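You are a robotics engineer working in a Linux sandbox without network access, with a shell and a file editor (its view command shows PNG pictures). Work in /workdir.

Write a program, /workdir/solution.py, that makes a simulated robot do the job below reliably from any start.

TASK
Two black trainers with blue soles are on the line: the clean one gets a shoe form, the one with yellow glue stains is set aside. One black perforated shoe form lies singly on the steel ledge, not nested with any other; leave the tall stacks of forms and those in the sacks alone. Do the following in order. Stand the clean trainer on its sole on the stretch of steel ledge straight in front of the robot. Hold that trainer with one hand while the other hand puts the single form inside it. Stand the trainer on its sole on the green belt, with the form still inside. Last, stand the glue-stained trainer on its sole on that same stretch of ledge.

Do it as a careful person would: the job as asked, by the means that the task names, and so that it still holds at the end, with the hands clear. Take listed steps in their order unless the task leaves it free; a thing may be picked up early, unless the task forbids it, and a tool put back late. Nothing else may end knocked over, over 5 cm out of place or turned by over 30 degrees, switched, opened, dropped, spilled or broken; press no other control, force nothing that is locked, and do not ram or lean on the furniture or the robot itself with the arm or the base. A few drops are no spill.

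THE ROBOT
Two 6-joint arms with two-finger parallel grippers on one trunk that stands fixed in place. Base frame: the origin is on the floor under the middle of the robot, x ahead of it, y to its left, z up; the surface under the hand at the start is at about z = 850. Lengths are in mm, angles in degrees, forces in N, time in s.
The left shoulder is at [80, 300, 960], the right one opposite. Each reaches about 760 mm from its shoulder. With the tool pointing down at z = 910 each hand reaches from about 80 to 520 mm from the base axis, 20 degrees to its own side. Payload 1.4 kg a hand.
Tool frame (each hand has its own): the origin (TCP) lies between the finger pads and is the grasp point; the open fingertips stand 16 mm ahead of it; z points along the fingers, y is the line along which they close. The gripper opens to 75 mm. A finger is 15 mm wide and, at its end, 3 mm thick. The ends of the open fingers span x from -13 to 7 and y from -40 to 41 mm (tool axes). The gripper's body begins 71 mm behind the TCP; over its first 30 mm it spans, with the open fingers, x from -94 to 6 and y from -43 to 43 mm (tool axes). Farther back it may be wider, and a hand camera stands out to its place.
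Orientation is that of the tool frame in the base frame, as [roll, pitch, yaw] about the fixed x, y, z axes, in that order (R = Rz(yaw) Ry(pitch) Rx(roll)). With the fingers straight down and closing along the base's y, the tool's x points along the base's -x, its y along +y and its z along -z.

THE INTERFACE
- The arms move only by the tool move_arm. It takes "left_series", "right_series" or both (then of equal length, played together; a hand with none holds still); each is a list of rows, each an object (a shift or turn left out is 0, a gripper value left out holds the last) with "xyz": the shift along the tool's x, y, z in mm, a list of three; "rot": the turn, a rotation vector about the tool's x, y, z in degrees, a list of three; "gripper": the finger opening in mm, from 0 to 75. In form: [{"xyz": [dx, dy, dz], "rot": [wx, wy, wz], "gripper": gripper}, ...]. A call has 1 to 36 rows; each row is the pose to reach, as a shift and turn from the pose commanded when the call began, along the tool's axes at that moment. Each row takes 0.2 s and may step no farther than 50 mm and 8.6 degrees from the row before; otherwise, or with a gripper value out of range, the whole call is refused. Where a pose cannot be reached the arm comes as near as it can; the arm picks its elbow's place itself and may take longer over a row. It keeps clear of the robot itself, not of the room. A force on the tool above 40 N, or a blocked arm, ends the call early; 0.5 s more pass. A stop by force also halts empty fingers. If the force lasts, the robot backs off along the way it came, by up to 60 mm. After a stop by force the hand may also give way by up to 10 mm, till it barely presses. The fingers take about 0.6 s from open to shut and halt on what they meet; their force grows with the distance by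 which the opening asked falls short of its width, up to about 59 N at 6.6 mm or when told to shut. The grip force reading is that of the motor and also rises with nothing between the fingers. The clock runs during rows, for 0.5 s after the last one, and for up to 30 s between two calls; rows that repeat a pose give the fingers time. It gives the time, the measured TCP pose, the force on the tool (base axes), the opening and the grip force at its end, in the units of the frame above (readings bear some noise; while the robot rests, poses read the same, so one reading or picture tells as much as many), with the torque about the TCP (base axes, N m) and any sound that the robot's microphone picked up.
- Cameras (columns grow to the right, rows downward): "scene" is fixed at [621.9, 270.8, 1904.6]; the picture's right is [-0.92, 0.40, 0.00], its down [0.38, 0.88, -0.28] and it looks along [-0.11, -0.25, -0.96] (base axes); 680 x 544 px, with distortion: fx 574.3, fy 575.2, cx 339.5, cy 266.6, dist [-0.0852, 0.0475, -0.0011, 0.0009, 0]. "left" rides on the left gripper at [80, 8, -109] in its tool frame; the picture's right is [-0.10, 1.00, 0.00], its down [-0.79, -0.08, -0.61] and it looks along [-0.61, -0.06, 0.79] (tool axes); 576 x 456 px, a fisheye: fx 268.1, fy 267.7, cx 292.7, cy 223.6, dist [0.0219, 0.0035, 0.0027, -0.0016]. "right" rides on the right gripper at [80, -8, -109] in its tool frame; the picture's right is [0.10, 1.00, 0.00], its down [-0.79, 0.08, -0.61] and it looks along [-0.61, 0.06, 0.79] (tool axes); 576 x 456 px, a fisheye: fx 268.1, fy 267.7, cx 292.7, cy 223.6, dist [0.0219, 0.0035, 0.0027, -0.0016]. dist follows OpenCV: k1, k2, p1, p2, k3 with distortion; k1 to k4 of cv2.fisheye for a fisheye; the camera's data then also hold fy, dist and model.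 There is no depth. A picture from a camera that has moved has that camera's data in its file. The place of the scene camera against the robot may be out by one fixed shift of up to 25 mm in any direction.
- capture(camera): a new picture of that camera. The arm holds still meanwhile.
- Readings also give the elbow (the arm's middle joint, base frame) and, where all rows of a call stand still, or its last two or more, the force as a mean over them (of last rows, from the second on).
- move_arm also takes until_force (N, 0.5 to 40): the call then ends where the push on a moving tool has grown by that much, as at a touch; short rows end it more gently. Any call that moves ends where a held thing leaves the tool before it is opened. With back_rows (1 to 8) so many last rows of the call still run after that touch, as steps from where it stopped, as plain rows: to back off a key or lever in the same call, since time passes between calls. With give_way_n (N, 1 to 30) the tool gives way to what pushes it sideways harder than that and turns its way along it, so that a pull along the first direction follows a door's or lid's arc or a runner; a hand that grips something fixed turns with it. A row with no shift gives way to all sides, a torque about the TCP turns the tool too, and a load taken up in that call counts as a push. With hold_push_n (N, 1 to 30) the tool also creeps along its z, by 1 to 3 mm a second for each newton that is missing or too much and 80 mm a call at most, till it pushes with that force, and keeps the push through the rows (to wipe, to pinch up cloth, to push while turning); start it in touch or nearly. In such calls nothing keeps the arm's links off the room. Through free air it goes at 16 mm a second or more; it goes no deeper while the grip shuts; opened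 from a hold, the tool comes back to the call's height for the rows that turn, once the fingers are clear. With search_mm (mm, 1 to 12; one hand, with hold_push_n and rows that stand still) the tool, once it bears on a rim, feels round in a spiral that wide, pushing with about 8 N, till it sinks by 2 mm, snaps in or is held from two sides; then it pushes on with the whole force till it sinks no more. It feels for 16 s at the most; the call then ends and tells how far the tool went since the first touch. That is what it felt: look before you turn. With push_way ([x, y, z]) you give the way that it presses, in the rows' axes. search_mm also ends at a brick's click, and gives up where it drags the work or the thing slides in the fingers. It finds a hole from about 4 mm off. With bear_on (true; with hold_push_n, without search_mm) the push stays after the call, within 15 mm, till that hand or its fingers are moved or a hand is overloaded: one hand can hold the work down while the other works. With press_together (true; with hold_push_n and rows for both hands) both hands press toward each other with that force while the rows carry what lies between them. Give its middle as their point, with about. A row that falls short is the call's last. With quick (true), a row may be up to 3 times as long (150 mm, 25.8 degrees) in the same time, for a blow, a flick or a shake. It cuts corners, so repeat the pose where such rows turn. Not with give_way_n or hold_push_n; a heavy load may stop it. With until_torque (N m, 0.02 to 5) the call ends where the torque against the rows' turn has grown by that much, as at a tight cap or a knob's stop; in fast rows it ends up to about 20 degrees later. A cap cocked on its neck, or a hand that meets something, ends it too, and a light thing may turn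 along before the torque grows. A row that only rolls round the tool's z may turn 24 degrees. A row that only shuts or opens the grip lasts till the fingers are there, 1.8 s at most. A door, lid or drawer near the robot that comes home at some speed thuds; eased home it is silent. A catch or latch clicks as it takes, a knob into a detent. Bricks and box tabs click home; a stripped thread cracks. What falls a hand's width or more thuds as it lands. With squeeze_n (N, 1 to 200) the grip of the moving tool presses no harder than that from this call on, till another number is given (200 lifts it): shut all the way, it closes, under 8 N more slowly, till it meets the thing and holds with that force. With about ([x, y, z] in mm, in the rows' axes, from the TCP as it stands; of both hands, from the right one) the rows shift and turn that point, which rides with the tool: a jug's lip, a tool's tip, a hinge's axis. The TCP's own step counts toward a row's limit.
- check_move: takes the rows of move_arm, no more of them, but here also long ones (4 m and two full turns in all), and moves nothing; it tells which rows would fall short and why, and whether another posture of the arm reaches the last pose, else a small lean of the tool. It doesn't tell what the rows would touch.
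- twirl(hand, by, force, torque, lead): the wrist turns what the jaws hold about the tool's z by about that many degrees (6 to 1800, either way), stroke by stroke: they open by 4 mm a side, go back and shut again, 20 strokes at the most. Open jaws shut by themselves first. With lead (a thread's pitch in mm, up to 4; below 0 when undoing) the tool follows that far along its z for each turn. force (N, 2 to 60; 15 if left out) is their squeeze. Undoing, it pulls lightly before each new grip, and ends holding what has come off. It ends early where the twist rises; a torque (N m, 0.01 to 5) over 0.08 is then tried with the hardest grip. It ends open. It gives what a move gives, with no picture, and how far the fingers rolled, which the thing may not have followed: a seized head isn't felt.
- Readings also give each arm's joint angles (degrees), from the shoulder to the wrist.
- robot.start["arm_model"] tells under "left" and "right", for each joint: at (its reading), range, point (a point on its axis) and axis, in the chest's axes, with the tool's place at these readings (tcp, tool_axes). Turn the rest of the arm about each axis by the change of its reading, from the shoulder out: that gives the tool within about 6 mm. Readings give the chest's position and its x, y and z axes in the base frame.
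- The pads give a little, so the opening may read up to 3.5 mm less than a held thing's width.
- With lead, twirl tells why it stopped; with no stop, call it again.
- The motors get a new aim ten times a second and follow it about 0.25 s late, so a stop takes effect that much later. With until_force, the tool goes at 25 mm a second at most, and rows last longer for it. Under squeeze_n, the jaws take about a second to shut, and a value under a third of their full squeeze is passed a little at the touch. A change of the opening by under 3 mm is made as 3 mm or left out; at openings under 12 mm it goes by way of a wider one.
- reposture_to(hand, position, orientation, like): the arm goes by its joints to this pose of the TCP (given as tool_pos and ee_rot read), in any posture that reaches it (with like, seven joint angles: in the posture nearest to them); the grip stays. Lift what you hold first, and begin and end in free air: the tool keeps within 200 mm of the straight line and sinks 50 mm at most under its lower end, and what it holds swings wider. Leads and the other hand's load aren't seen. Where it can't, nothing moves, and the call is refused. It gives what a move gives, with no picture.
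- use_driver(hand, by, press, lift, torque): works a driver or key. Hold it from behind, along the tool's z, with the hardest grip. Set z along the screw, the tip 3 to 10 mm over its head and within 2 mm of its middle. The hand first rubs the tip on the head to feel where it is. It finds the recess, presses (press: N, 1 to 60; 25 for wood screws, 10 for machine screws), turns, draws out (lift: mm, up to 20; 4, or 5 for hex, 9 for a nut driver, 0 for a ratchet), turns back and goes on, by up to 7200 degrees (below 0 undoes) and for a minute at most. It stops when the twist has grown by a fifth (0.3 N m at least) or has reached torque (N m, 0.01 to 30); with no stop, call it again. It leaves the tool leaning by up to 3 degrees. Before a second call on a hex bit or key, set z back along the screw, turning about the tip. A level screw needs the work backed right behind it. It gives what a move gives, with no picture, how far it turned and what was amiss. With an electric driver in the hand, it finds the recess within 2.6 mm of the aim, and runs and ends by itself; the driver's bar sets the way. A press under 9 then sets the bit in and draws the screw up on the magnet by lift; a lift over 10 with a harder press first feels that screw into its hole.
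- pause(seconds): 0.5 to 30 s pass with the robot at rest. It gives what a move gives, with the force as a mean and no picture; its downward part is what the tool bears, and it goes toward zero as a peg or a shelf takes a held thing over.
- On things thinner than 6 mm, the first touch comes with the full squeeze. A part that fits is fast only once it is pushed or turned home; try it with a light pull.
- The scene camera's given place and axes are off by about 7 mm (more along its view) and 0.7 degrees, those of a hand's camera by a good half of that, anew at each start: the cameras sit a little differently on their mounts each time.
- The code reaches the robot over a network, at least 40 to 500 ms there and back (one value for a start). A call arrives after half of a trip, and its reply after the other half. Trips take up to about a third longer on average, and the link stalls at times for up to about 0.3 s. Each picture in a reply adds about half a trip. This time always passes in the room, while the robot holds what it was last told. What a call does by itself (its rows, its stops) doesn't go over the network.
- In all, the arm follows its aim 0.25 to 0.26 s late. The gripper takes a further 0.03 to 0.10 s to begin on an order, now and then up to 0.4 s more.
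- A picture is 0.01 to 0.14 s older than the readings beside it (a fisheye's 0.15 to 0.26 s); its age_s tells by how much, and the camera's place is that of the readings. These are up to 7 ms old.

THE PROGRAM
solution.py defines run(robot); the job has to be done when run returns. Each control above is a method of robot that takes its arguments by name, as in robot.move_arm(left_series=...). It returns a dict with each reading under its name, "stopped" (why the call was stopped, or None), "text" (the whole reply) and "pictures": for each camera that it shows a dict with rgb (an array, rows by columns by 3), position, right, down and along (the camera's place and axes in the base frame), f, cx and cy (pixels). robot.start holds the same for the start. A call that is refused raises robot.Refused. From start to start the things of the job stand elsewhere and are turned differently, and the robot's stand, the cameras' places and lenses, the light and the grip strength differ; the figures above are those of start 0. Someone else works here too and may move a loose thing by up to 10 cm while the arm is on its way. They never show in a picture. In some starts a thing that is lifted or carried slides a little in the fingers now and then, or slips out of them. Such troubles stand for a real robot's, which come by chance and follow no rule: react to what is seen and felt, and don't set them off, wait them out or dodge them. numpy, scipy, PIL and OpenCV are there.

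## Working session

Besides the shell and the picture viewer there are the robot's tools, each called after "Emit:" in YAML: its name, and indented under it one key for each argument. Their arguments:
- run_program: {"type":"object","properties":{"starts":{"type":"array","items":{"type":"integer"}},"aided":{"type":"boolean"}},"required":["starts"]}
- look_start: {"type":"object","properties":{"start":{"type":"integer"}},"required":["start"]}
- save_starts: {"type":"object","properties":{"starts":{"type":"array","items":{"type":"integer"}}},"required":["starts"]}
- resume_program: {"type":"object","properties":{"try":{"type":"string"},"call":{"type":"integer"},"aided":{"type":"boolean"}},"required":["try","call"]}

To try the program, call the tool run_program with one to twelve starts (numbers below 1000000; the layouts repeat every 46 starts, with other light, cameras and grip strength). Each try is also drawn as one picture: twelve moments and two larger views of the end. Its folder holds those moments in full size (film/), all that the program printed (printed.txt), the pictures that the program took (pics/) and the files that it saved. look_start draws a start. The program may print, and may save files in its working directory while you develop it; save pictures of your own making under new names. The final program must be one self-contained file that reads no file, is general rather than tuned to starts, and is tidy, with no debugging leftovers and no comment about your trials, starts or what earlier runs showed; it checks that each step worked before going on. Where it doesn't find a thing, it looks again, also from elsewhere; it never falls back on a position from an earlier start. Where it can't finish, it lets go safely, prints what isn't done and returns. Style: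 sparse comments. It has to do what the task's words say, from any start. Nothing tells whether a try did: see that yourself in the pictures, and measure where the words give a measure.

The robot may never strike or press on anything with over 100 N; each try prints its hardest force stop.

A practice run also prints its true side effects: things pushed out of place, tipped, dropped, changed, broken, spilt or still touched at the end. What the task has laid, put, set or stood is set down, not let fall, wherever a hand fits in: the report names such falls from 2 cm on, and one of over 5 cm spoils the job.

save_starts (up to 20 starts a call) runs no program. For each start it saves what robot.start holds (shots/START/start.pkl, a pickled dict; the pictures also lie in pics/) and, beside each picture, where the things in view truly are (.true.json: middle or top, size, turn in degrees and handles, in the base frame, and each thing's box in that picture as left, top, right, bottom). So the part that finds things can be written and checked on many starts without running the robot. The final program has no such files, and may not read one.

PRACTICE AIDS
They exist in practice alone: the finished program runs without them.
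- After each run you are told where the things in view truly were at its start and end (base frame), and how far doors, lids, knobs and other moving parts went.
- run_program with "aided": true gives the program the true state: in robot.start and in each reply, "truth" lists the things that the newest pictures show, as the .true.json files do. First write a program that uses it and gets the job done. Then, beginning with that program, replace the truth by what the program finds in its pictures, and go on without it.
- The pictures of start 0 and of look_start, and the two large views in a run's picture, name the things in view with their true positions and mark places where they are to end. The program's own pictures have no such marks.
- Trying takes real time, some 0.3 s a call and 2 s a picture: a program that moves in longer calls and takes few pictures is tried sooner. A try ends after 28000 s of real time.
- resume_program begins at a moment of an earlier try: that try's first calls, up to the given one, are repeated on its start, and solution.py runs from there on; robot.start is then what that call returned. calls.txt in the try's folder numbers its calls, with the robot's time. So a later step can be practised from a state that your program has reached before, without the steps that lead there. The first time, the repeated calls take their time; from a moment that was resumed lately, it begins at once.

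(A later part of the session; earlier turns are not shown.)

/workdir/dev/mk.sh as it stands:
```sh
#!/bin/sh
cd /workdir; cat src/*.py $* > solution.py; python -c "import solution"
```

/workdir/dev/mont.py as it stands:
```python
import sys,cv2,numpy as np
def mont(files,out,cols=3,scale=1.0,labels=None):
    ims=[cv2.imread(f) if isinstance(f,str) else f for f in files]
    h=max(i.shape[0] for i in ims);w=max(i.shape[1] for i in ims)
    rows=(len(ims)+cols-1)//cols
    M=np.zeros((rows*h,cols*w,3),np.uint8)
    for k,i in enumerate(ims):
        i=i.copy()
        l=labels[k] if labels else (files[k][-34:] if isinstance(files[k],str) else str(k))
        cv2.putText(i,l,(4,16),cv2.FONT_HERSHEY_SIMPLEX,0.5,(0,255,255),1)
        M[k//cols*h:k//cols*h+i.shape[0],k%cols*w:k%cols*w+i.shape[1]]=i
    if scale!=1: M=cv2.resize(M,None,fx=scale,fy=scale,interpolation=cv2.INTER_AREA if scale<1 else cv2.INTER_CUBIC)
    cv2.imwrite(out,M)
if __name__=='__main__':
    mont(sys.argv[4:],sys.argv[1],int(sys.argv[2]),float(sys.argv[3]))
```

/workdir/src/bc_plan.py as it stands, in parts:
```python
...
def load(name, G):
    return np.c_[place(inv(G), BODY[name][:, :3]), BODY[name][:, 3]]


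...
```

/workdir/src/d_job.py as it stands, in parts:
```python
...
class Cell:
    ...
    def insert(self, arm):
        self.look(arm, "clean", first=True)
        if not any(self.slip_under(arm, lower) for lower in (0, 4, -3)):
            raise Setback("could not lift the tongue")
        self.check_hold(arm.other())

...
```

```bash
cd /workdir; cat dev/hooks.py; cat dev/res.py; cat dev/lg; ls dev
```

```text
# ======== dev hooks (not in the final file)
import pickle, signal, time, traceback, functools
np.set_printoptions(precision=1, suppress=True, linewidth=200)
TIMES, SNAPS = {}, {}
LOG, OUT, STATE = [], [], {"said": {}, "true": {}, "calls": 0}


def say(*a):
    OUT.append("%4.0f %3d " % (STATE.get("t", 0), STATE["calls"]) + " ".join(map(str, a)))


def fmt(T):
    return "%.0f,%.0f,%.0f" % (*T[:2, 3], heading(T))


def desc(g):
    z = g.T[:3, 2]
    return f"{g.kind}{np.degrees(np.arctan2(z[1], z[0])):.0f}/{np.degrees(np.arcsin(-z[2])):.0f}"


def note(truth):
    out, true, said = [], STATE["true"], STATE["said"]
    for x in truth:
        if x["name"] == "steel ledge":
            STATE["ledge"] = x["top"][:2]
    yl = STATE.get("ledge", [0, 0])[1]
    for x in truth:
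        n = x["name"]
        if n in ("trainer", "glue-stained trainer") or n == "shoe form" and -350 < x["centre"][1] - yl < 310:
            k = {"t": "clean", "g": "stained", "s": "form"}[n[0]]
            true[k] = stand(*x["centre"][:2], x["yaw"] + 90, x["foot_top_z"][0])
            c = x["centre"]
            if k == "form" and "clean" in true and apart(true[k], true["clean"])[0] < 170:
                c = ["in", *np.round(place(inv(true["clean"]), [c])[0])]
            line = f"{k} {' '.join(map(str, c))} h{wrap(x['yaw'] + 90)} t{x['tilt']} z{x['foot_top_z'][0]}"
            if said.get(k) != line:
                out.append(line)
            said[k] = line
    for x in truth:
        n = x["name"]
        if "tongue" in n or "dial" in n:
            k = min((k for k in true if k != "form"), key=lambda k: np.linalg.norm(true[k][:2, 3] - x["centre"][:2]), default="?")
            if said.get((n, k)) is not None and abs(said[n, k] - x["now"]) > 1.5 or (n, k) not in said:
                out.append(f"{k[0]}.{n[-4:]} {x['now']}")
                said[n, k] = x["now"]
    if out:
        say("    TRUE", " | ".join(out).replace(".0", ""))


class Proxy:
    def __init__(self, robot):
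        self.robot, self.start, self.Refused = robot, robot.start, robot.Refused

    def __getattr__(self, name):
        def call(**kw):
            STATE["calls"] += 1
            t0 = time.time()
            try:
                r = getattr(self.robot, name)(**kw)
                TIMES[name] = TIMES.get(name, 0) + time.time() - t0
            except self.Refused as e:
                say("REFUSED", name, str(e)[:200])
                raise
            STATE["t"] = r.get("time_s", STATE.get("t", 0))
            if r.get("stopped"):
                say("STOPPED", r["stopped"][:70], [r[h + "_joint angles"] for h in SIDE if h in r["stopped"]], [r[h + "_tool_pos"] for h in SIDE if h in r["stopped"]], str(kw)[-150:] if "blocked" in r["stopped"] else "")
            if "out of reach" in r.get("text", ""):
                say("REACH", r["text"][:260].replace("\n", " "))
            if STATE["t"] > 1500:
                raise Enough
            if name == "capture":
                LOG.append([STATE.get("tag", ""), kw["camera"], dict(r)])
                note(r.get("truth") or [])
            elif "sound" in r and r["sound"]:
                say("SOUND", r["sound"])
            return r
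        return call


def hook(cls, name, before=None, after=None):
    inner = getattr(cls, name)

    def outer(self, *a, **kw):
        if before:
            before(self, *a, **kw)
        result = None
        try:
            result = inner(self, *a, **kw)
            return result
        except Setback as e:
            if not getattr(e, "said", 0):
                e.said = 1
                say("SETBACK", e)
            raise
        finally:
            if after:
                after(self, result, *a, **kw)
    setattr(cls, name, outer)


LAST = {}


def remember(name):
    inner = globals()[name]

    def outer(*a, **kw):
        LAST[name] = a, inner(*a, **kw)
        return LAST[name][1]
    globals()[name] = outer


for name_ in "locate", "refine", "find_tongue":
    remember(name_)
hook(Arm, "eased", after=lambda self, r, name, g: apart(r[1], g.T)[1] > 1 and say("  eased", turned(g.T, r[1])[2].round()))


def errors(self, *a):
    if self.world:
        say("  world", " | ".join(f"{k} {fmt(T)}" for k, T in self.world.things.items()))


def surveyed(self, *a):
    if self.world:
        w = self.world
        say("survey ledge", w.ledge, w.right, w.left, STATE.get("ledge"), [round(a.mount_share, 2) for a in self.arms.values()])
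        errors(self)
        STATE["stacks"] = (w.to_stacks < 0)


def looked(self, result, arm, name=None, *a, **kw):
    if "locate" not in LAST:
        return
    ((cam, _, model), *_), (x, share) = LAST.pop("locate")
    T = model(x)
    name = name if isinstance(name, str) else "form"
    LOG[-1][0] = f"{name} {share:.2f}"
    LOG[-1][2]["fit"] = (name, T, cam.blind)
    G = inv(arm.mount @ T)
    say(f"  look#{len(LOG) - 1} {name} {share:.2f}", x, "tcp", G[:3, 3], "lead", np.round(arm.aim[:3, 3] - arm.at()[:3, 3]))


def state(arm):
    r, h = arm.cell.reading, arm.hand
    return f"{h[0]} lead {np.round(arm.aim[:3, 3] - arm.at()[:3, 3])} F {np.round(r[h + '_contact_force'])} gap {arm.gap()}"


def dev(self, tag, arm, cams=("scene",)):
    STATE["tag"] = tag
    say("  " + tag, state(arm))
    for cam in cams if "truth" in self.robot.start else ():
        self.robot.capture(camera=cam)
    STATE["tag"] = ""


hook(Cell, "overview", before=lambda self: say("OVERVIEW"))
Cell.dev = lambda self, tag, arm: dev(self, tag, arm, (arm.hand,))
hook(Cell, "survey", after=surveyed)
hook(Cell, "review", after=errors)
hook(Cell, "look", after=looked)
hook(Cell, "in_hand", after=lambda self, r, arm, cam: say("  inhand %.2f" % LAST["refine"][1][1][0], LAST["refine"][1][0], arm.held[:3, 3]))
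hook(Cell, "tongue", after=lambda self, r, arm: say(f"  tongue#{len(LOG) - 1}", np.round(LAST.get("find_tongue", [0, 0])[1] or -90), state(arm)))
hook(Cell, "slip_under", after=lambda self, r, *a: say("UNDER", r))
hook(Cell, "move", before=lambda self, name, hand, g, goal: say("MOVE", name, hand, desc(g), fmt(goal)))
hook(Cell, "put_in", before=lambda self, hand, f, h: say("FILL", hand, desc(f), desc(h)))
hook(Cell, "take", after=lambda self, r, arm, *a: say("  taken", state(arm)))
hook(Cell, "let_go", before=lambda self, arm: dev(self, "letgo", arm, ()))
hook(Arm, "follow", after=lambda self, r, *a: dev(self.cell, "followed", self))
hook(Arm, "goto")
hook(World, "next_move")


def plain(x):
    if isinstance(x, Grasp):
        return "grasp", next(i for i, g in enumerate(ALL_GRASPS) if g is x)
    if isinstance(x, Arm):
        return "arm", x.hand
    if isinstance(x, (tuple, list)):
        return "seq", [plain(v) for v in x]
    return "raw", x


def rich(cell, x):
    kind, v = x
    return ALL_GRASPS[v] if kind == "grasp" else cell.arms[v] if kind == "arm" else tuple(rich(cell, u) for u in v) if kind == "seq" else v


ALL_GRASPS = [g for group in (GRASPS["clean"], GRASPS["form"], HOLDS, FILLS) for g in group]


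def snapshot(method):
    def take(cell, *args):
        if not cell.world:
            return
        keep = lambda o, *drop: {k: plain(v) for k, v in vars(o).items() if k not in drop}
        SNAPS[STATE["calls"]] = pickle.dumps(dict(
            method=method, args=plain(args), state=STATE, world={k: v for k, v in vars(cell.world).items() if k != "tried"},
            cell=keep(cell, "robot", "reading", "arms", "world", "seen", "swings"),
            reading={k: v for k, v in cell.reading.items() if k not in ("pictures", "truth")},
            arms={h: keep(a, "cell") for h, a in cell.arms.items()}))
        say("SNAP", method)
    return take


def restore(robot, blob):
    s = pickle.loads(blob)
    start, robot.start = robot.start, s["reading"]
    cell = Cell(robot)
    robot.start = {**start, **({"truth": []} if AIDED else {})}
    STATE.update(s["state"])
    cell.world = World.__new__(World)
    vars(cell.world).update(s["world"], tried={k: [] for k in MESH})
    vars(cell).update({k: rich(cell, v) for k, v in s["cell"].items()})
    for h, a in cell.arms.items():
        vars(a).update({k: rich(cell, v) for k, v in s["arms"][h].items()})
    return cell, s["method"], rich(cell, s["args"])


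for m in "insert", "put_in", "move":
    hook(Cell, m, before=snapshot(m))
STOP_AFTER, AIDED = None, True


class Enough(BaseException):
    pass


def stop_after(name):
    def stop(*a, **kw):
        raise Enough
    hook(Cell, name, after=stop)


real_run = run


def run(robot):
    def late(*a):
        raise TimeoutError("watchdog")
    signal.signal(signal.SIGALRM, late); signal.alarm(4500)
    t = time.time()
    try:
        note(robot.start.get("truth") or [])
        real_run(Proxy(robot))
    except Enough:
        pass
    except BaseException:
        say(traceback.format_exc())
        print(traceback.format_exc()[-600:])
    print("real s", round(time.time() - t), "calls", STATE["calls"], {k: round(v) for k, v in TIMES.items()})
    pickle.dump(SNAPS, open("snaps.pkl", "wb"))
    open("log.txt", "w").write("\n".join(OUT) + "\n")
    pickle.dump(LOG, open("log.pkl", "wb"))
    pickle.dump(STATE, open("state.pkl", "wb"))
"""python dev/res.py RUN CALL [extra.py]: builds solution.py that resumes at that snapshot"""
import sys,pickle,base64,zlib,subprocess
run,call=sys.argv[1],int(sys.argv[2])
blob=base64.b64encode(zlib.compress(pickle.load(open(f'/workdir/runs/{run}/snaps.pkl','rb'))[call])).decode()
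open('/workdir/dev/_res.py','w').write(f'''
import base64, zlib
def real_run(robot):
    cell, method, args = restore(robot, zlib.decompress(base64.b64decode("{blob}")))
    try:
        getattr(cell, method)(*args)
    except Setback as e:
        print("Setback", e)
        cell.recover()
    cell.work()
''')
subprocess.run(['/workdir/dev/mk.sh','dev/hooks.py','dev/_res.py',*sys.argv[3:]])
#!/bin/sh
# dev/lg RUN [from-pattern]
sed -n "/${2:-.}/,\$p" /workdir/runs/$1/log.txt | cut -c1-230 | sed 's/\. / /g; s/\.\]/]/g; s/  */ /g; s/\[ /[/g'
cam.py
crops.py
env.py
fingfit.py
form_p.npy
hooks.py
kin.py
lg
mk.sh
mont.py
old
plans
reach.py
rect.py
refit.py
res.py
s_ins.py
sfm.py
shape0.py
shape_F.npy
shape_T.npy
shapefit.py
shapes.py
showlog.py
snap.py
st_form.py
stk.py
sub.py
summ.py
surveys.pkl
t15.py
t_106.py
t_aside.py
t_cache.py
t_dbg.py
t_far.py
t_find.py
t_first.py
t_fit.py
t_form.py
t_ins.py
t_kin.py
t_label.py
t_map.py
t_mc.py
t_mc2.py
t_near.py
t_pick.py
t_plan.py
t_route.py
t_st.py
t_stack.py
t_stk.py
t_stk2.py
t_surv.py
vis.py
x1.py
x2.py
x3.py
x4.py
x5.py
x6.py
x7.py
x8.py
x9.py
xl.py
xlib.py
xvis.py
```

```bash
cd /workdir; P=runs/028_start178/pics; python - <<'E'
import cv2,json,numpy as np,sys
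sys.path.insert(0,'dev')
from mont import mont
P='runs/028_start178/pics/'
ims=[]
for n in ['288','291','294','298','302']:
    im=cv2.imread(P+n+'_right.png').astype(float)
    ims.append((255*(im/255)**0.55).astype(np.uint8)[60:400,110:480])
    j=json.load(open(P+n+'_right.json')); print(n,{k:np.round(v,2).tolist() for k,v in j.items() if k in('position','along')})
mont(ims,'view/a.png',3,1.5)
E
cat > solution.py <<'E'
import numpy as np
def show(r):
    print({k: v for k, v in r.items() if k not in ("pictures", "truth", "text", "arm_model") and "elbow" not in k and "chest" not in k})
def tr(r):
    for x in r.get("truth") or []:
        if "trainer" in x["name"] or "tongue" in x["name"] or "dial" in x["name"] or x["name"] == "shoe form" and -350 < x["centre"][1] < 200:
            print("  ", {k: x[k] for k in x if k in ("name", "centre", "yaw", "tilt", "foot_top_z", "now")})
def run(robot):
    show(robot.start)
    show(robot.pause(seconds=0.5))
    for c in "scene", "left", "right":
        print(c)
        tr(robot.capture(camera=c))
E
```

```text
288 {'position': [396.4, -241.4, 1025.8], 'along': [-0.22, 0.9, -0.38]}
291 {'position': [398.5, -254.5, 1003.5], 'along': [-0.22, 0.92, -0.31]}
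294 {'position': [398.1, -272.2, 981.3], 'along': [-0.22, 0.95, -0.23]}
298 {'position': [398.7, -290.2, 954.2], 'along': [-0.21, 0.97, -0.08]}
302 {'position': [400.6, -287.2, 974.6], 'along': [-0.22, 0.96, -0.16]}
```

View /workdir/view/a.png

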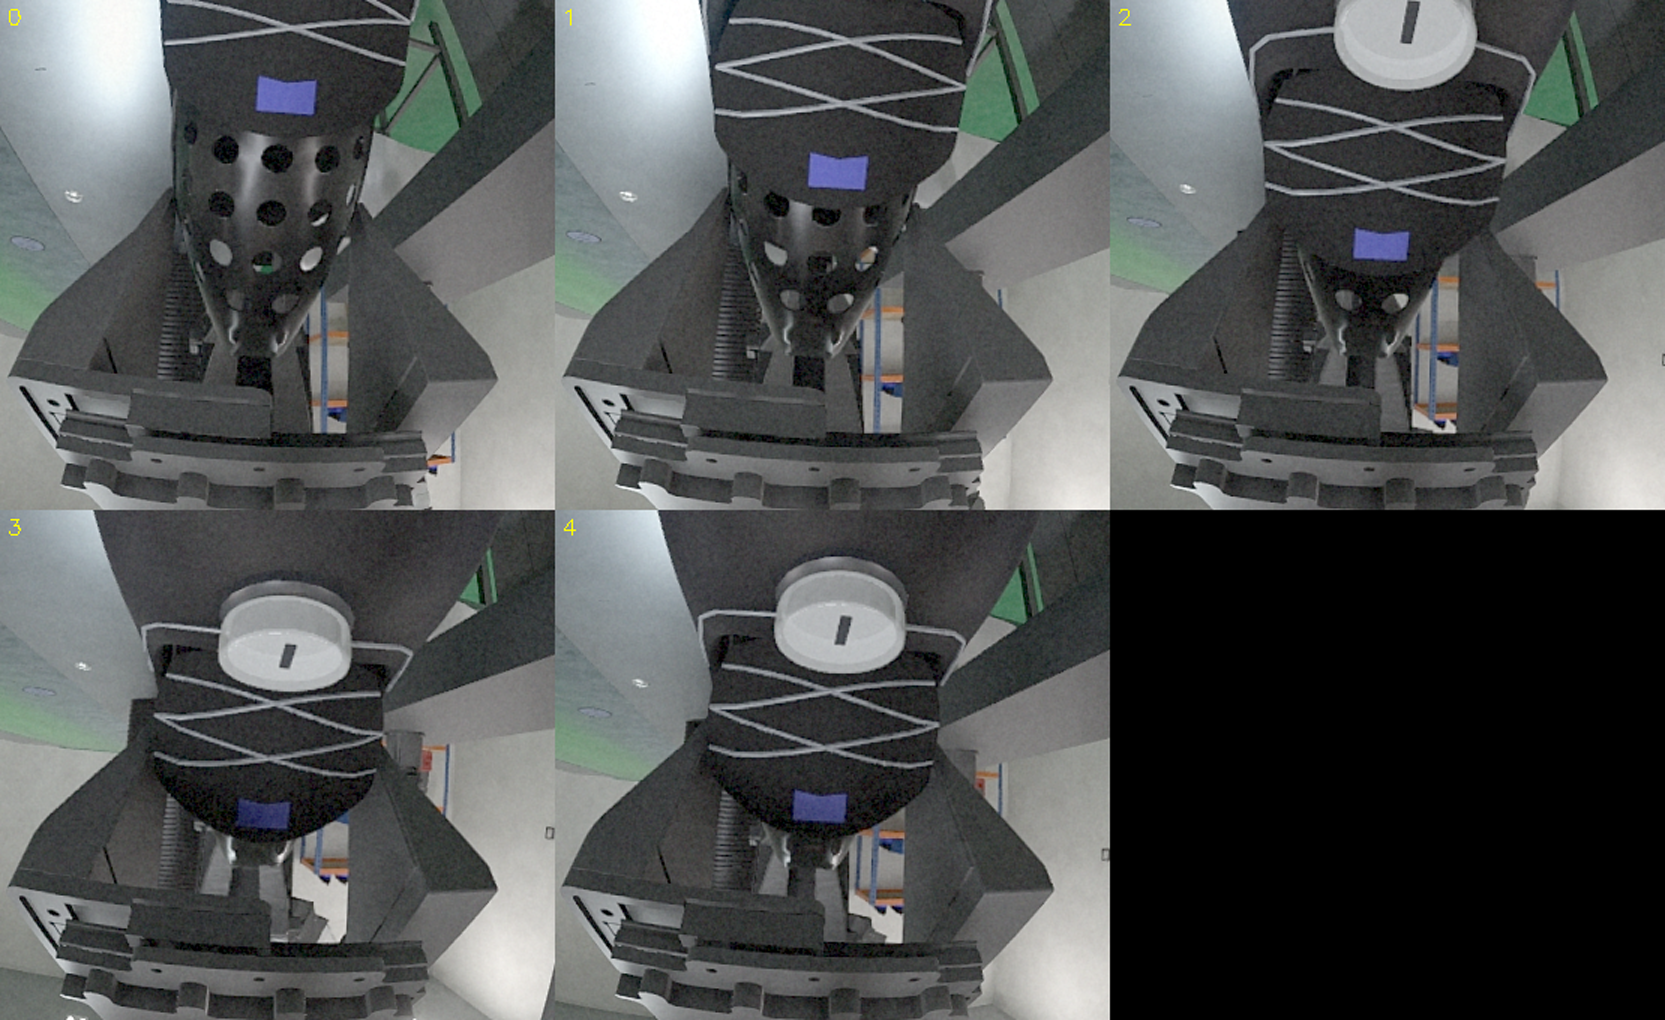

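```bash
cd /workdir; cat > solution.py <<'E'
import numpy as np
def show(r):
    print({k: v for k, v in r.items() if k not in ("pictures", "truth", "text", "arm_model") and "elbow" not in k and "chest" not in k and "joint" not in k})
def tr(r):
    for x in r.get("truth") or []:
        if "trainer" in x["name"] or "tongue" in x["name"] or x["name"] == "shoe form" and -350 < x["centre"][1] < 200:
            print("  ", {k: x[k] for k in x if k in ("name", "centre", "yaw", "tilt", "foot_top_z", "now")})
def run(robot):
    show(robot.pause(seconds=0.5))
    tr(robot.capture(camera="right"))
    for i in range(3):
        show(robot.move_arm(right_series=[{"gripper": 75}], squeeze_n=200))
        tr(robot.capture(camera="right"))
    robot.capture(camera="scene")
    robot.capture(camera="left")
E
```

```text
(no output)
```

Emit:
resume_program:
  try: "028_start178"
  call: 261
  aided: true

```text
start 178: the program ran to its end; ended at 429 s after 10 calls; force stops 0; side effects: shoe is still touched; form is still touched; picture: runs/029_start178/film.png
truly, at the start (base frame, mm): trainer middle [774.0, 104.0, 903.0], turned 94.0 degrees; steel ledge top [430.0, -50.0, 850.0], turned -90.0 degrees; shoe form middle [512.0, 116.0, 869.0], turned 25.0 degrees; green belt top [840.0, 100.0, 848.0], turned -90.0 degrees; glue-stained trainer middle [811.0, -118.0, 903.0], turned -80.0 degrees; shoe form middle [436.0, 296.0, 884.0], turned -78.0 degrees; shoe form middle [436.0, 296.0, 892.0], turned -78.0 degrees; shoe form middle [436.0, 296.0, 877.0], turned -78.0 degrees; shoe form middle [436.0, 296.0, 899.0], turned -78.0 degrees; shoe form middle [436.0, 296.0, 869.0], turned -78.0 degrees; shoe form middle [436.0, 296.0, 906.0],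 turned -78.0 degrees; shoe form middle [436.0, 296.0, 914.0], turned -78.0 degrees; shoe form middle [436.0, 296.0, 921.0], turned -78.0 degrees; shoe form middle [436.0, 296.0, 929.0], turned -78.0 degrees; shoe form middle [436.0, 296.0, 936.0], turned -78.0 degrees; shoe form middle [436.0, 296.0, 944.0], turned -78.0 degrees
truly, at the end (base frame, mm): trainer middle [369.0, -168.0, 905.0], turned -174.0 degrees; steel ledge top [430.0, -50.0, 850.0], turned -90.0 degrees; shoe form middle [368.0, -172.0, 931.0], turned -174.0 degrees; green belt top [840.0, 100.0, 848.0], turned -90.0 degrees; glue-stained trainer middle [811.0, -118.0, 903.0], turned -80.0 degrees; shoe tongue middle [370.0, -184.0, 946.0], turned to 59.3 degrees (shut -62.0, open 60.0); lacing dial middle [374.0, -217.0, 931.0], turned to 0.8 degrees (shut 0.0, open 180.0); shoe form middle [427.0, -445.0, 943.0], turned -100.0 degrees; shoe form middle [427.0, -445.0, 951.0], turned -100.0 degrees; shoe form middle [427.0, -445.0, 936.0], turned -100.0 degrees; shoe form middle [427.0, -445.0, 958.0], turned -100.0 degrees; shoe form middle [427.0, -445.0, 929.0], turned -100.0 degrees; shoe form middle [427.0, -445.0, 966.0], turned -100.0 degrees; shoe form middle [427.0, -445.0, 921.0], turned -100.0 degrees; shoe form middle [427.0, -445.0, 973.0], turned -100.0 degrees; shoe form middle [427.0, -445.0, 914.0], turned -100.0 degrees
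truly, parts that move: lacing dial turns from 0 (shut) to 180 (open) degrees: 0 at the start, 0 to 1.2 on the way, 0.8 at the end; shoe tongue turns from -62 (shut) to 60 (open) degrees: -19.7 at the start, -19.7 to 59.5 on the way, 59.3 at the end
.5], 'right_mean force': [0.41, 1.9, 3.83], 'right_wrist_torque': [-0.07, 0.0, 0.01], 'right_finger_gap': 66.6, 'right_grip_force': 0.1}
   {'name': 'trainer', 'centre': [369.0, -168.0, 905.0], 'yaw': -174.0, 'tilt': 0, 'foot_top_z': [850.0, 961.0]}
   {'name': 'shoe form', 'centre': [368.0, -172.0, 931.0], 'yaw': -174.0, 'tilt': 47, 'foot_top_z': [872.0, 990.0]}
   {'name': 'glue-stained trainer', 'centre': [811.0, -118.0, 903.0], 'yaw': -80.0, 'tilt': 0, 'foot_top_z': [848.0, 959.0]}
   {'name': 'shoe tongue', 'centre': [370.0, -184.0, 946.0], 'now': 59.3}
{'stopped': None, 'time_s': 425.9, 'left_tool_pos': [347.3, -45.4, 972.6], 'left_ee_rot': [161.8, 67.8, 77.5], 'left_contact_force': [-0.5, 1.3, 0.0], 'left_mean force': [-1.4, 0.99, 0.28], 'left_wrist_torque': [0.04, -0.07, -0.11], 'left_finger_gap': 13.9, 'left_grip_force': 52.7, 'right_tool_pos': [369.7, -158.0, 939.9], 'right_ee_rot': [176.7, 48.0, -83.8], 'right_contact_force': [-0.1, 1.4, 3.7], 'right_mean force': [0.26, 1.69, 3.85], 'right_wrist_torque': [-0.05, 0.02, -0.03], 'right_finger_gap': 66.6, 'right_grip_force': 0.0}
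   {'name': 'trainer', 'centre': [369.0, -168.0, 905.0], 'yaw': -174.0, 'tilt': 0, 'foot_top_z': [850.0, 961.0]}
   {'name': 'shoe form', 'centre': [368.0, -172.0, 931.0], 'yaw': -174.0, 'tilt': 47, 'foot_top_z': [872.0, 990.0]}
   {'name': 'glue-stained trainer', 'centre': [811.0, -118.0, 903.0], 'yaw': -80.0, 'tilt': 0, 'foot_top_z': [848.0, 959.0]}
   {'name': 'shoe tongue', 'centre': [370.0, -184.0, 946.0], 'now': 59.3}
{'stopped': None, 'time_s': 427.3, 'left_tool_pos': [347.3, -45.4, 972.5], 'left_ee_rot': [161.8, 67.8, 77.5], 'left_contact_force': [-2.2, 2.0, -0.6], 'left_mean force': [-1.41, 1.12, 0.28], 'left_wrist_torque': [0.03, -0.06, -0.09], 'left_finger_gap': 13.9, 'left_grip_force': 52.0, 'right_tool_pos': [369.7, -158.0, 939.9], 'right_ee_rot': [176.7, 48.0, -83.8], 'right_contact_force': [0.8, 1.4, 4.5], 'right_mean force': [0.56, 1.49, 3.83], 'right_wrist_torque': [-0.11, 0.02, -0.01], 'right_finger_gap': 66.6, 'right_grip_force': 0.0}
   {'name': 'trainer', 'centre': [369.0, -168.0, 905.0], 'yaw': -174.0, 'tilt': 0, 'foot_top_z': [850.0, 961.0]}
   {'name': 'shoe form', 'centre': [368.0, -172.0, 931.0], 'yaw': -174.0, 'tilt': 47, 'foot_top_z': [872.0, 990.0]}
   {'name': 'glue-stained trainer', 'centre': [811.0, -118.0, 903.0], 'yaw': -80.0, 'tilt': 0, 'foot_top_z': [848.0, 959.0]}
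   {'name': 'shoe tongue', 'centre': [370.0, -184.0, 946.0], 'now': 59.3}
```

```bash
cd /workdir; cut -c1-700 runs/029_start178/printed.txt | grep -v "glue"; cat runs/029_start178/calls.txt | tail -15; ls runs/029_start178/pics; python dev/mont.py view/a.png 2 1.3 $(ls runs/029_start178/pics/*left.png | tail -1) $(ls runs/029_start178/pics/*scene.png | tail -1)
```

```text
{'stopped': None, 'time_s': 418.4, 'left_tool_pos': [347.3, -45.4, 972.6], 'left_ee_rot': [161.9, 67.8, 77.6], 'left_contact_force': [-1.1, 2.0, 0.3], 'left_mean force': [-1.11, 0.88, 0.18], 'left_wrist_torque': [0.04, -0.08, -0.03], 'left_finger_gap': 13.9, 'left_grip_force': 52.4, 'right_tool_pos': [369.6, -157.8, 939.9], 'right_ee_rot': [176.6, 47.6, -83.8], 'right_contact_force': [0.9, 1.8, 3.4], 'right_mean force': [0.38, 1.73, 3.77], 'right_wrist_torque': [-0.14, 0.06, -0.04], 'right_finger_gap': 65.9, 'right_grip_force': 49.7}
   {'name': 'trainer', 'centre': [369.0, -168.0, 905.0], 'yaw': -174.0, 'tilt': 0, 'foot_top_z': [850.0, 961.0]}
   {'name': 'shoe form', 'centre': [368.0, -172.0, 931.0], 'yaw': -174.0, 'tilt': 47, 'foot_top_z': [872.0, 990.0]}
   {'name': 'shoe tongue', 'centre': [370.0, -183.0, 946.0], 'now': 59.0}
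{'stopped': None, 'time_s': 424.6, 'left_tool_pos': [347.3, -45.4, 972.6], 'left_ee_rot': [161.8, 67.8, 77.5], 'left_contact_force': [-1.7, 1.7, 0.2], 'left_mean force': [-1.32, 1.14, 0.08], 'left_wrist_torque': [0.06, -0.06, -0.08], 'left_finger_gap': 13.9, 'left_grip_force': 51.8, 'right_tool_pos': [369.6, -157.9, 939.9], 'right_ee_rot': [176.7, 47.9, -83.8], 'right_contact_force': [0.4, 2.0, 4.5], 'right_mean force': [0.41, 1.9, 3.83], 'right_wrist_torque': [-0.07, 0.0, 0.01], 'right_finger_gap': 66.6, 'right_grip_force': 0.1}
   {'name': 'trainer', 'centre': [369.0, -168.0, 905.0], 'yaw': -174.0, 'tilt': 0, 'foot_top_z': [850.0, 961.0]}
   {'name': 'shoe form', 'centre': [368.0, -172.0, 931.0], 'yaw': -174.0, 'tilt': 47, 'foot_top_z': [872.0, 990.0]}
   {'name': 'shoe tongue', 'centre': [370.0, -184.0, 946.0], 'now': 59.3}
{'stopped': None, 'time_s': 425.9, 'left_tool_pos': [347.3, -45.4, 972.6], 'left_ee_rot': [161.8, 67.8, 77.5], 'left_contact_force': [-0.5, 1.3, 0.0], 'left_mean force': [-1.4, 0.99, 0.28], 'left_wrist_torque': [0.04, -0.07, -0.11], 'left_finger_gap': 13.9, 'left_grip_force': 52.7, 'right_tool_pos': [369.7, -158.0, 939.9], 'right_ee_rot': [176.7, 48.0, -83.8], 'right_contact_force': [-0.1, 1.4, 3.7], 'right_mean force': [0.26, 1.69, 3.85], 'right_wrist_torque': [-0.05, 0.02, -0.03], 'right_finger_gap': 66.6, 'right_grip_force': 0.0}
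   {'name': 'trainer', 'centre': [369.0, -168.0, 905.0], 'yaw': -174.0, 'tilt': 0, 'foot_top_z': [850.0, 961.0]}
   {'name': 'shoe form', 'centre': [368.0, -172.0, 931.0], 'yaw': -174.0, 'tilt': 47, 'foot_top_z': [872.0, 990.0]}
   {'name': 'shoe tongue', 'centre': [370.0, -184.0, 946.0], 'now': 59.3}
{'stopped': None, 'time_s': 427.3, 'left_tool_pos': [347.3, -45.4, 972.5], 'left_ee_rot': [161.8, 67.8, 77.5], 'left_contact_force': [-2.2, 2.0, -0.6], 'left_mean force': [-1.41, 1.12, 0.28], 'left_wrist_torque': [0.03, -0.06, -0.09], 'left_finger_gap': 13.9, 'left_grip_force': 52.0, 'right_tool_pos': [369.7, -158.0, 939.9], 'right_ee_rot': [176.7, 48.0, -83.8], 'right_contact_force': [0.8, 1.4, 4.5], 'right_mean force': [0.56, 1.49, 3.83], 'right_wrist_torque': [-0.11, 0.02, -0.01], 'right_finger_gap': 66.6, 'right_grip_force': 0.0}
   {'name': 'trainer', 'centre': [369.0, -168.0, 905.0], 'yaw': -174.0, 'tilt': 0, 'foot_top_z': [850.0, 961.0]}
   {'name': 'shoe form', 'centre': [368.0, -172.0, 931.0], 'yaw': -174.0, 'tilt': 47, 'foot_top_z': [872.0, 990.0]}
   {'name': 'shoe tongue', 'centre': [370.0, -184.0, 946.0], 'now': 59.3}
257 413.0 s capture
258 414.5 s move_arm
259 415.5 s move_arm
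260 416.8 s pause
261 417.0 s capture
262 418.4 s pause
263 418.7 s capture
264 424.6 s move_arm
265 424.8 s capture
266 425.9 s move_arm
267 426.2 s capture
268 427.3 s move_arm
269 427.5 s capture
270 427.9 s capture
271 428.3 s capture
299_right.json
299_right.png
301_right.json
301_right.png
304_right.json
304_right.png
306_right.json
306_right.png
308_right.json
308_right.png
309_scene.json
309_scene.png
310_left.json
310_left.png
```

View /workdir/view/a.png

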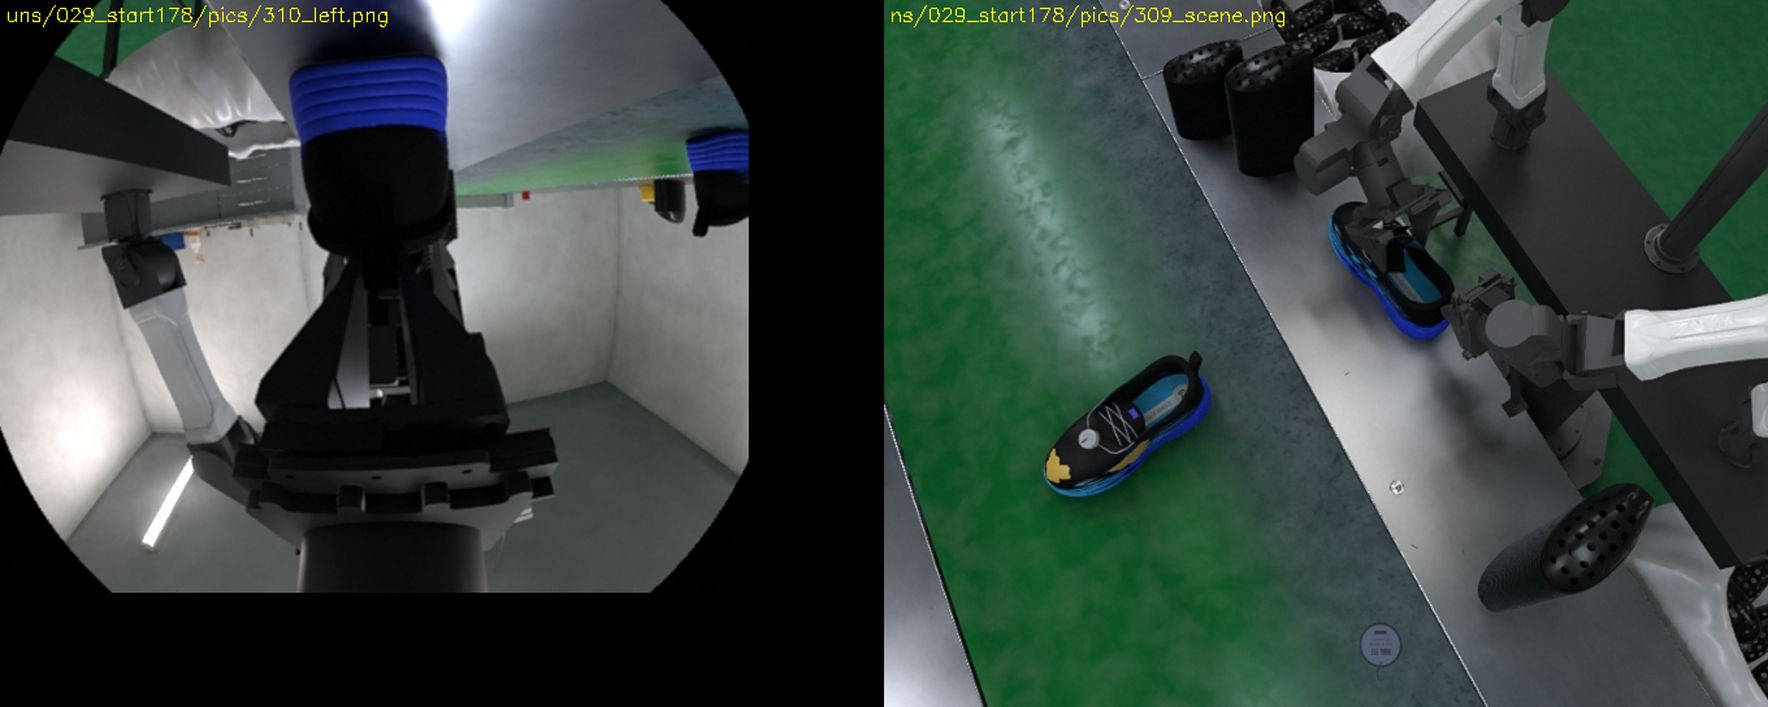

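```bash
cd /workdir; for r in runs/02[3467]_*; do [ -f $r/log.txt ] && { echo -n "$r: "; grep -B1 -A3 "UNDER True" $r/log.txt | grep "tongue#" | sed 's/\. / /g; s/\.\]/]/g; s/  */ /g; s/\[ /[/g' | sed 's/.*tongue#[0-9]* //' | tr '\n' '|' | cut -c1-200; echo; }; done
```

```text
runs/023_start0: [42 5 2] l lead [5 13 -6] F [0 -3 2] gap 66.1|[-12 0 5] l lead [1 -1 -1] F [-3 1 -2] gap 75.0|

runs/023_start13: [49 3 1] l lead [1 2 3] F [4 -2 1] gap 65.0|[10 2 4] l lead [3 -20 23] F [-4 5 -9] gap 66.8|

runs/023_start22: [39 10 1] l lead [-0 13 0] F [3 -4 0] gap 65.1|[-15 2 2] l lead [0 -2 -2] F [-3 2 -1] gap 75.0|

runs/023_start25: [56 2 -1] r lead [-2 -11 -5] F [4 3 2] gap 65.8|[-9 3 -2] r lead [1 1 -0] F [-4 0 -2] gap 75.1|

runs/023_start26: [34 6 -1] r lead [2 -20 -14] F [2 4 5] gap 66.2|[-12 5 -2] r lead [-0 -0 -0] F [-3 -1 -2] gap 75.0|

runs/023_start28: 
runs/023_start33: 
runs/023_start37: [57 3 2] l lead [-1 9 -2] F [3 -4 2] gap 65.5|[-8 2 3] l lead [-1 -1 3] F [-0 1 -2] gap 75.0|

runs/023_start39: [49 8 2] r lead [-2 -12 -3] F [3 4 0] gap 64.8|[-16 2 1] r lead [1 0 2] F [-2 -0 -2] gap 74.7|

runs/023_start4: [57 2 3] l lead [4 12 -7] F [1 -3 3] gap 65.3|[-11 2 3] l lead [0 0 -2] F [-4 2 -2] gap 74.9|

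runs/023_start43: [55 5 -2] r lead [2 -5 1] F [3 2 1] gap 64.5|[-13 3 -2] r lead [1 -1 6] F [-1 -1 -2] gap 74.9|

runs/023_start9: 
runs/024_start28: [56 2 -1] r lead [2 -12 -4] F [6 4 3] gap 66.2|[-8 3 1] r lead [1 0 -4] F [-5 -2 -2] gap 75.0|

runs/024_start33: [52 -1 -1] r lead [2 -10 -3] F [4 4 2] gap 64.8|[-4 4 -2] r lead [1 0 -3] F [-6 -2 -2] gap 74.8|

runs/024_start37: [54 7 2] l lead [3 9 -2] F [-0 -3 0] gap 65.3|[-11 3 3] l lead [-1 0 3] F [-0 1 -2] gap 75.0|

runs/024_start49: [47 1 -1] r lead [2 -10 -5] F [2 4 3] gap 66.0|[-12 1 -3] r lead [0 0 -0] F [-3 -0 -2] gap 75.0|

runs/024_start54: [47 4 -0] r lead [-1 -9 -3] F [4 4 2] gap 66.3|[-12 2 -1] r lead [1 -0 1] F [-2 -2 -1] gap 75.0|

runs/024_start60: [59 1 0] l lead [4 6 -4] F [-1 -2 0] gap 65.1|[-10 1 0] l lead [0 -0 6] F [-1 0 -3] gap 75.0|

runs/024_start65: [55 4 4] l lead [1 15 -3] F [4 -5 1] gap 66.0|[-10 4 4] l lead [1 -2 1] F [-2 1 -2] gap 75.0|

runs/024_start69: [47 6 1] l lead [3 7 -1] F [2 -3 1] gap 65.1|[-11 5 2] l lead [-0 -1 -1] F [-2 2 -3] gap 75.0|

runs/024_start75: [53 4 4] l lead [1 11 -0] F [2 -4 0] gap 64.1|[-6 8 4] l lead [-0 -0 -2] F [-3 2 -1] gap 75.0|

runs/024_start78: [60 2 1] l lead [9 16 -7] F [-2 -4 2] gap 64.2|[-6 6 1] l lead [1 0 3] F [-2 2 -1] gap 74.9|

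runs/024_start82: [54 0 -0] l lead [1 11 -2] F [4 -4 2] gap 65.9|[-8 4 1] l lead [1 -1 -2] F [-4 4 -2] gap 75.0|

runs/024_start9: [45 3 0] r lead [0 -3 2] F [4 3 1] gap 65.0|[-13 2 0] r lead [-0 -0 4] F [1 -1 -3] gap 75.1|

runs/026_start106: [52 4 -0] l lead [-3 7 -7] F [0 -1 3] gap 66.2|[-12 3 1] l lead [0 1 3] F [-1 1 -2] gap 74.9|

runs/026_start107: [60 -1 1] l lead [-1 10 -3] F [3 -3 2] gap 65.4|[-7 3 1] l lead [1 1 5] F [0 0 -2] gap 75.0|

runs/026_start15: [55 0 -1] l lead [-2 14 -8] F [3 -4 4] gap 67.0|[-5 4 -1] l lead [1 -1 1] F [-2 1 -2] gap 74.9|

runs/026_start61: [60 -3 1] l lead [-0 4 2] F [3 -2 0] gap 64.8|[18 1 -1] l lead [-2 -18 21] F [-4 4 -9] gap 66.2|

runs/026_start79: [47 -0 -2] r lead [1 -10 -4] F [4 3 3] gap 65.0|[-8 4 -2] r lead [1 0 -2] F [-5 -2 -2] gap 74.9|

runs/026_start95: [40 7 -2] r lead [3 -16 -4] F [3 5 2] gap 66.2|[-11 3 -5] r lead [-0 0 1] F [-2 -2 -2] gap 74.9|

runs/027_start139: [52 5 -3] r lead [4 -7 -2] F [2 2 2] gap 65.3|[-13 2 -3] r lead [1 2 4] F [-2 -0 -3] gap 74.9|

runs/027_start143: [50 0 -1] r lead [2 -12 -6] F [3 2 3] gap 65.6|[-14 -1 -2] r lead [0 0 1] F [-3 -0 -1] gap 75.1|

runs/027_start144: [43 7 0] r lead [-0 -8 -8] F [3 2 4] gap 66.0|[-16 2 -2] r lead [-0 2 4] F [1 -1 -2] gap 75.0|

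runs/027_start148: [58 1 -2] r lead [-0 -9 -3] F [3 2 2] gap 65.5|[-9 3 -2] r lead [1 -0 1] F [-2 -1 -2] gap 75.1|

runs/027_start150: [47 6 -1] l lead [-1 5 -0] F [3 -2 3] gap 65.6|[-17 -1 -0] l lead [-0 -1 0] F [-3 2 -2] gap 75.2|

runs/027_start154: [51 3 -1] l lead [-0 6 -1] F [4 -2 2] gap 65.2|[-12 2 -0] l lead [-0 0 0] F [-3 1 -2] gap 75.0|

runs/027_start156: [41 4 -4] r lead [5 -11 -2] F [1 5 -1] gap 64.4|[-13 3 -5] r lead [1 0 -2] F [-3 -2 -2] gap 75.1|

runs/027_start162: [41 8 -2] r lead [1 -7 -3] F [3 3 2] gap 66.0|[-14 4 -2] r lead [1 1 2] F [-0 -1 -2] gap 74.9|

runs/027_start165: [48 4 1] l lead [-1 7 -4] F [4 -3 2] gap 65.3|[-9 5 1] l lead [1 0 5] F [0 1 -2] gap 75.0|

runs/027_start169: [40 9 -1] r lead [-0 -11 -2] F [3 3 -0] gap 65.8|[-13 6 0] r lead [0 1 5] F [1 -0 -3] gap 75.0|

runs/027_start172: [52 6 1] l lead [0 8 -2] F [2 -2 0] gap 65.4|[-11 4 0] l lead [0 -1 5] F [0 1 -1] gap 75.0|

runs/027_start173: [45 9 3] r lead [-4 -5 -1] F [5 1 2] gap 64.4|[-16 3 2] r lead [-0 0 6] F [-1 -1 -2] gap 74.5|
```

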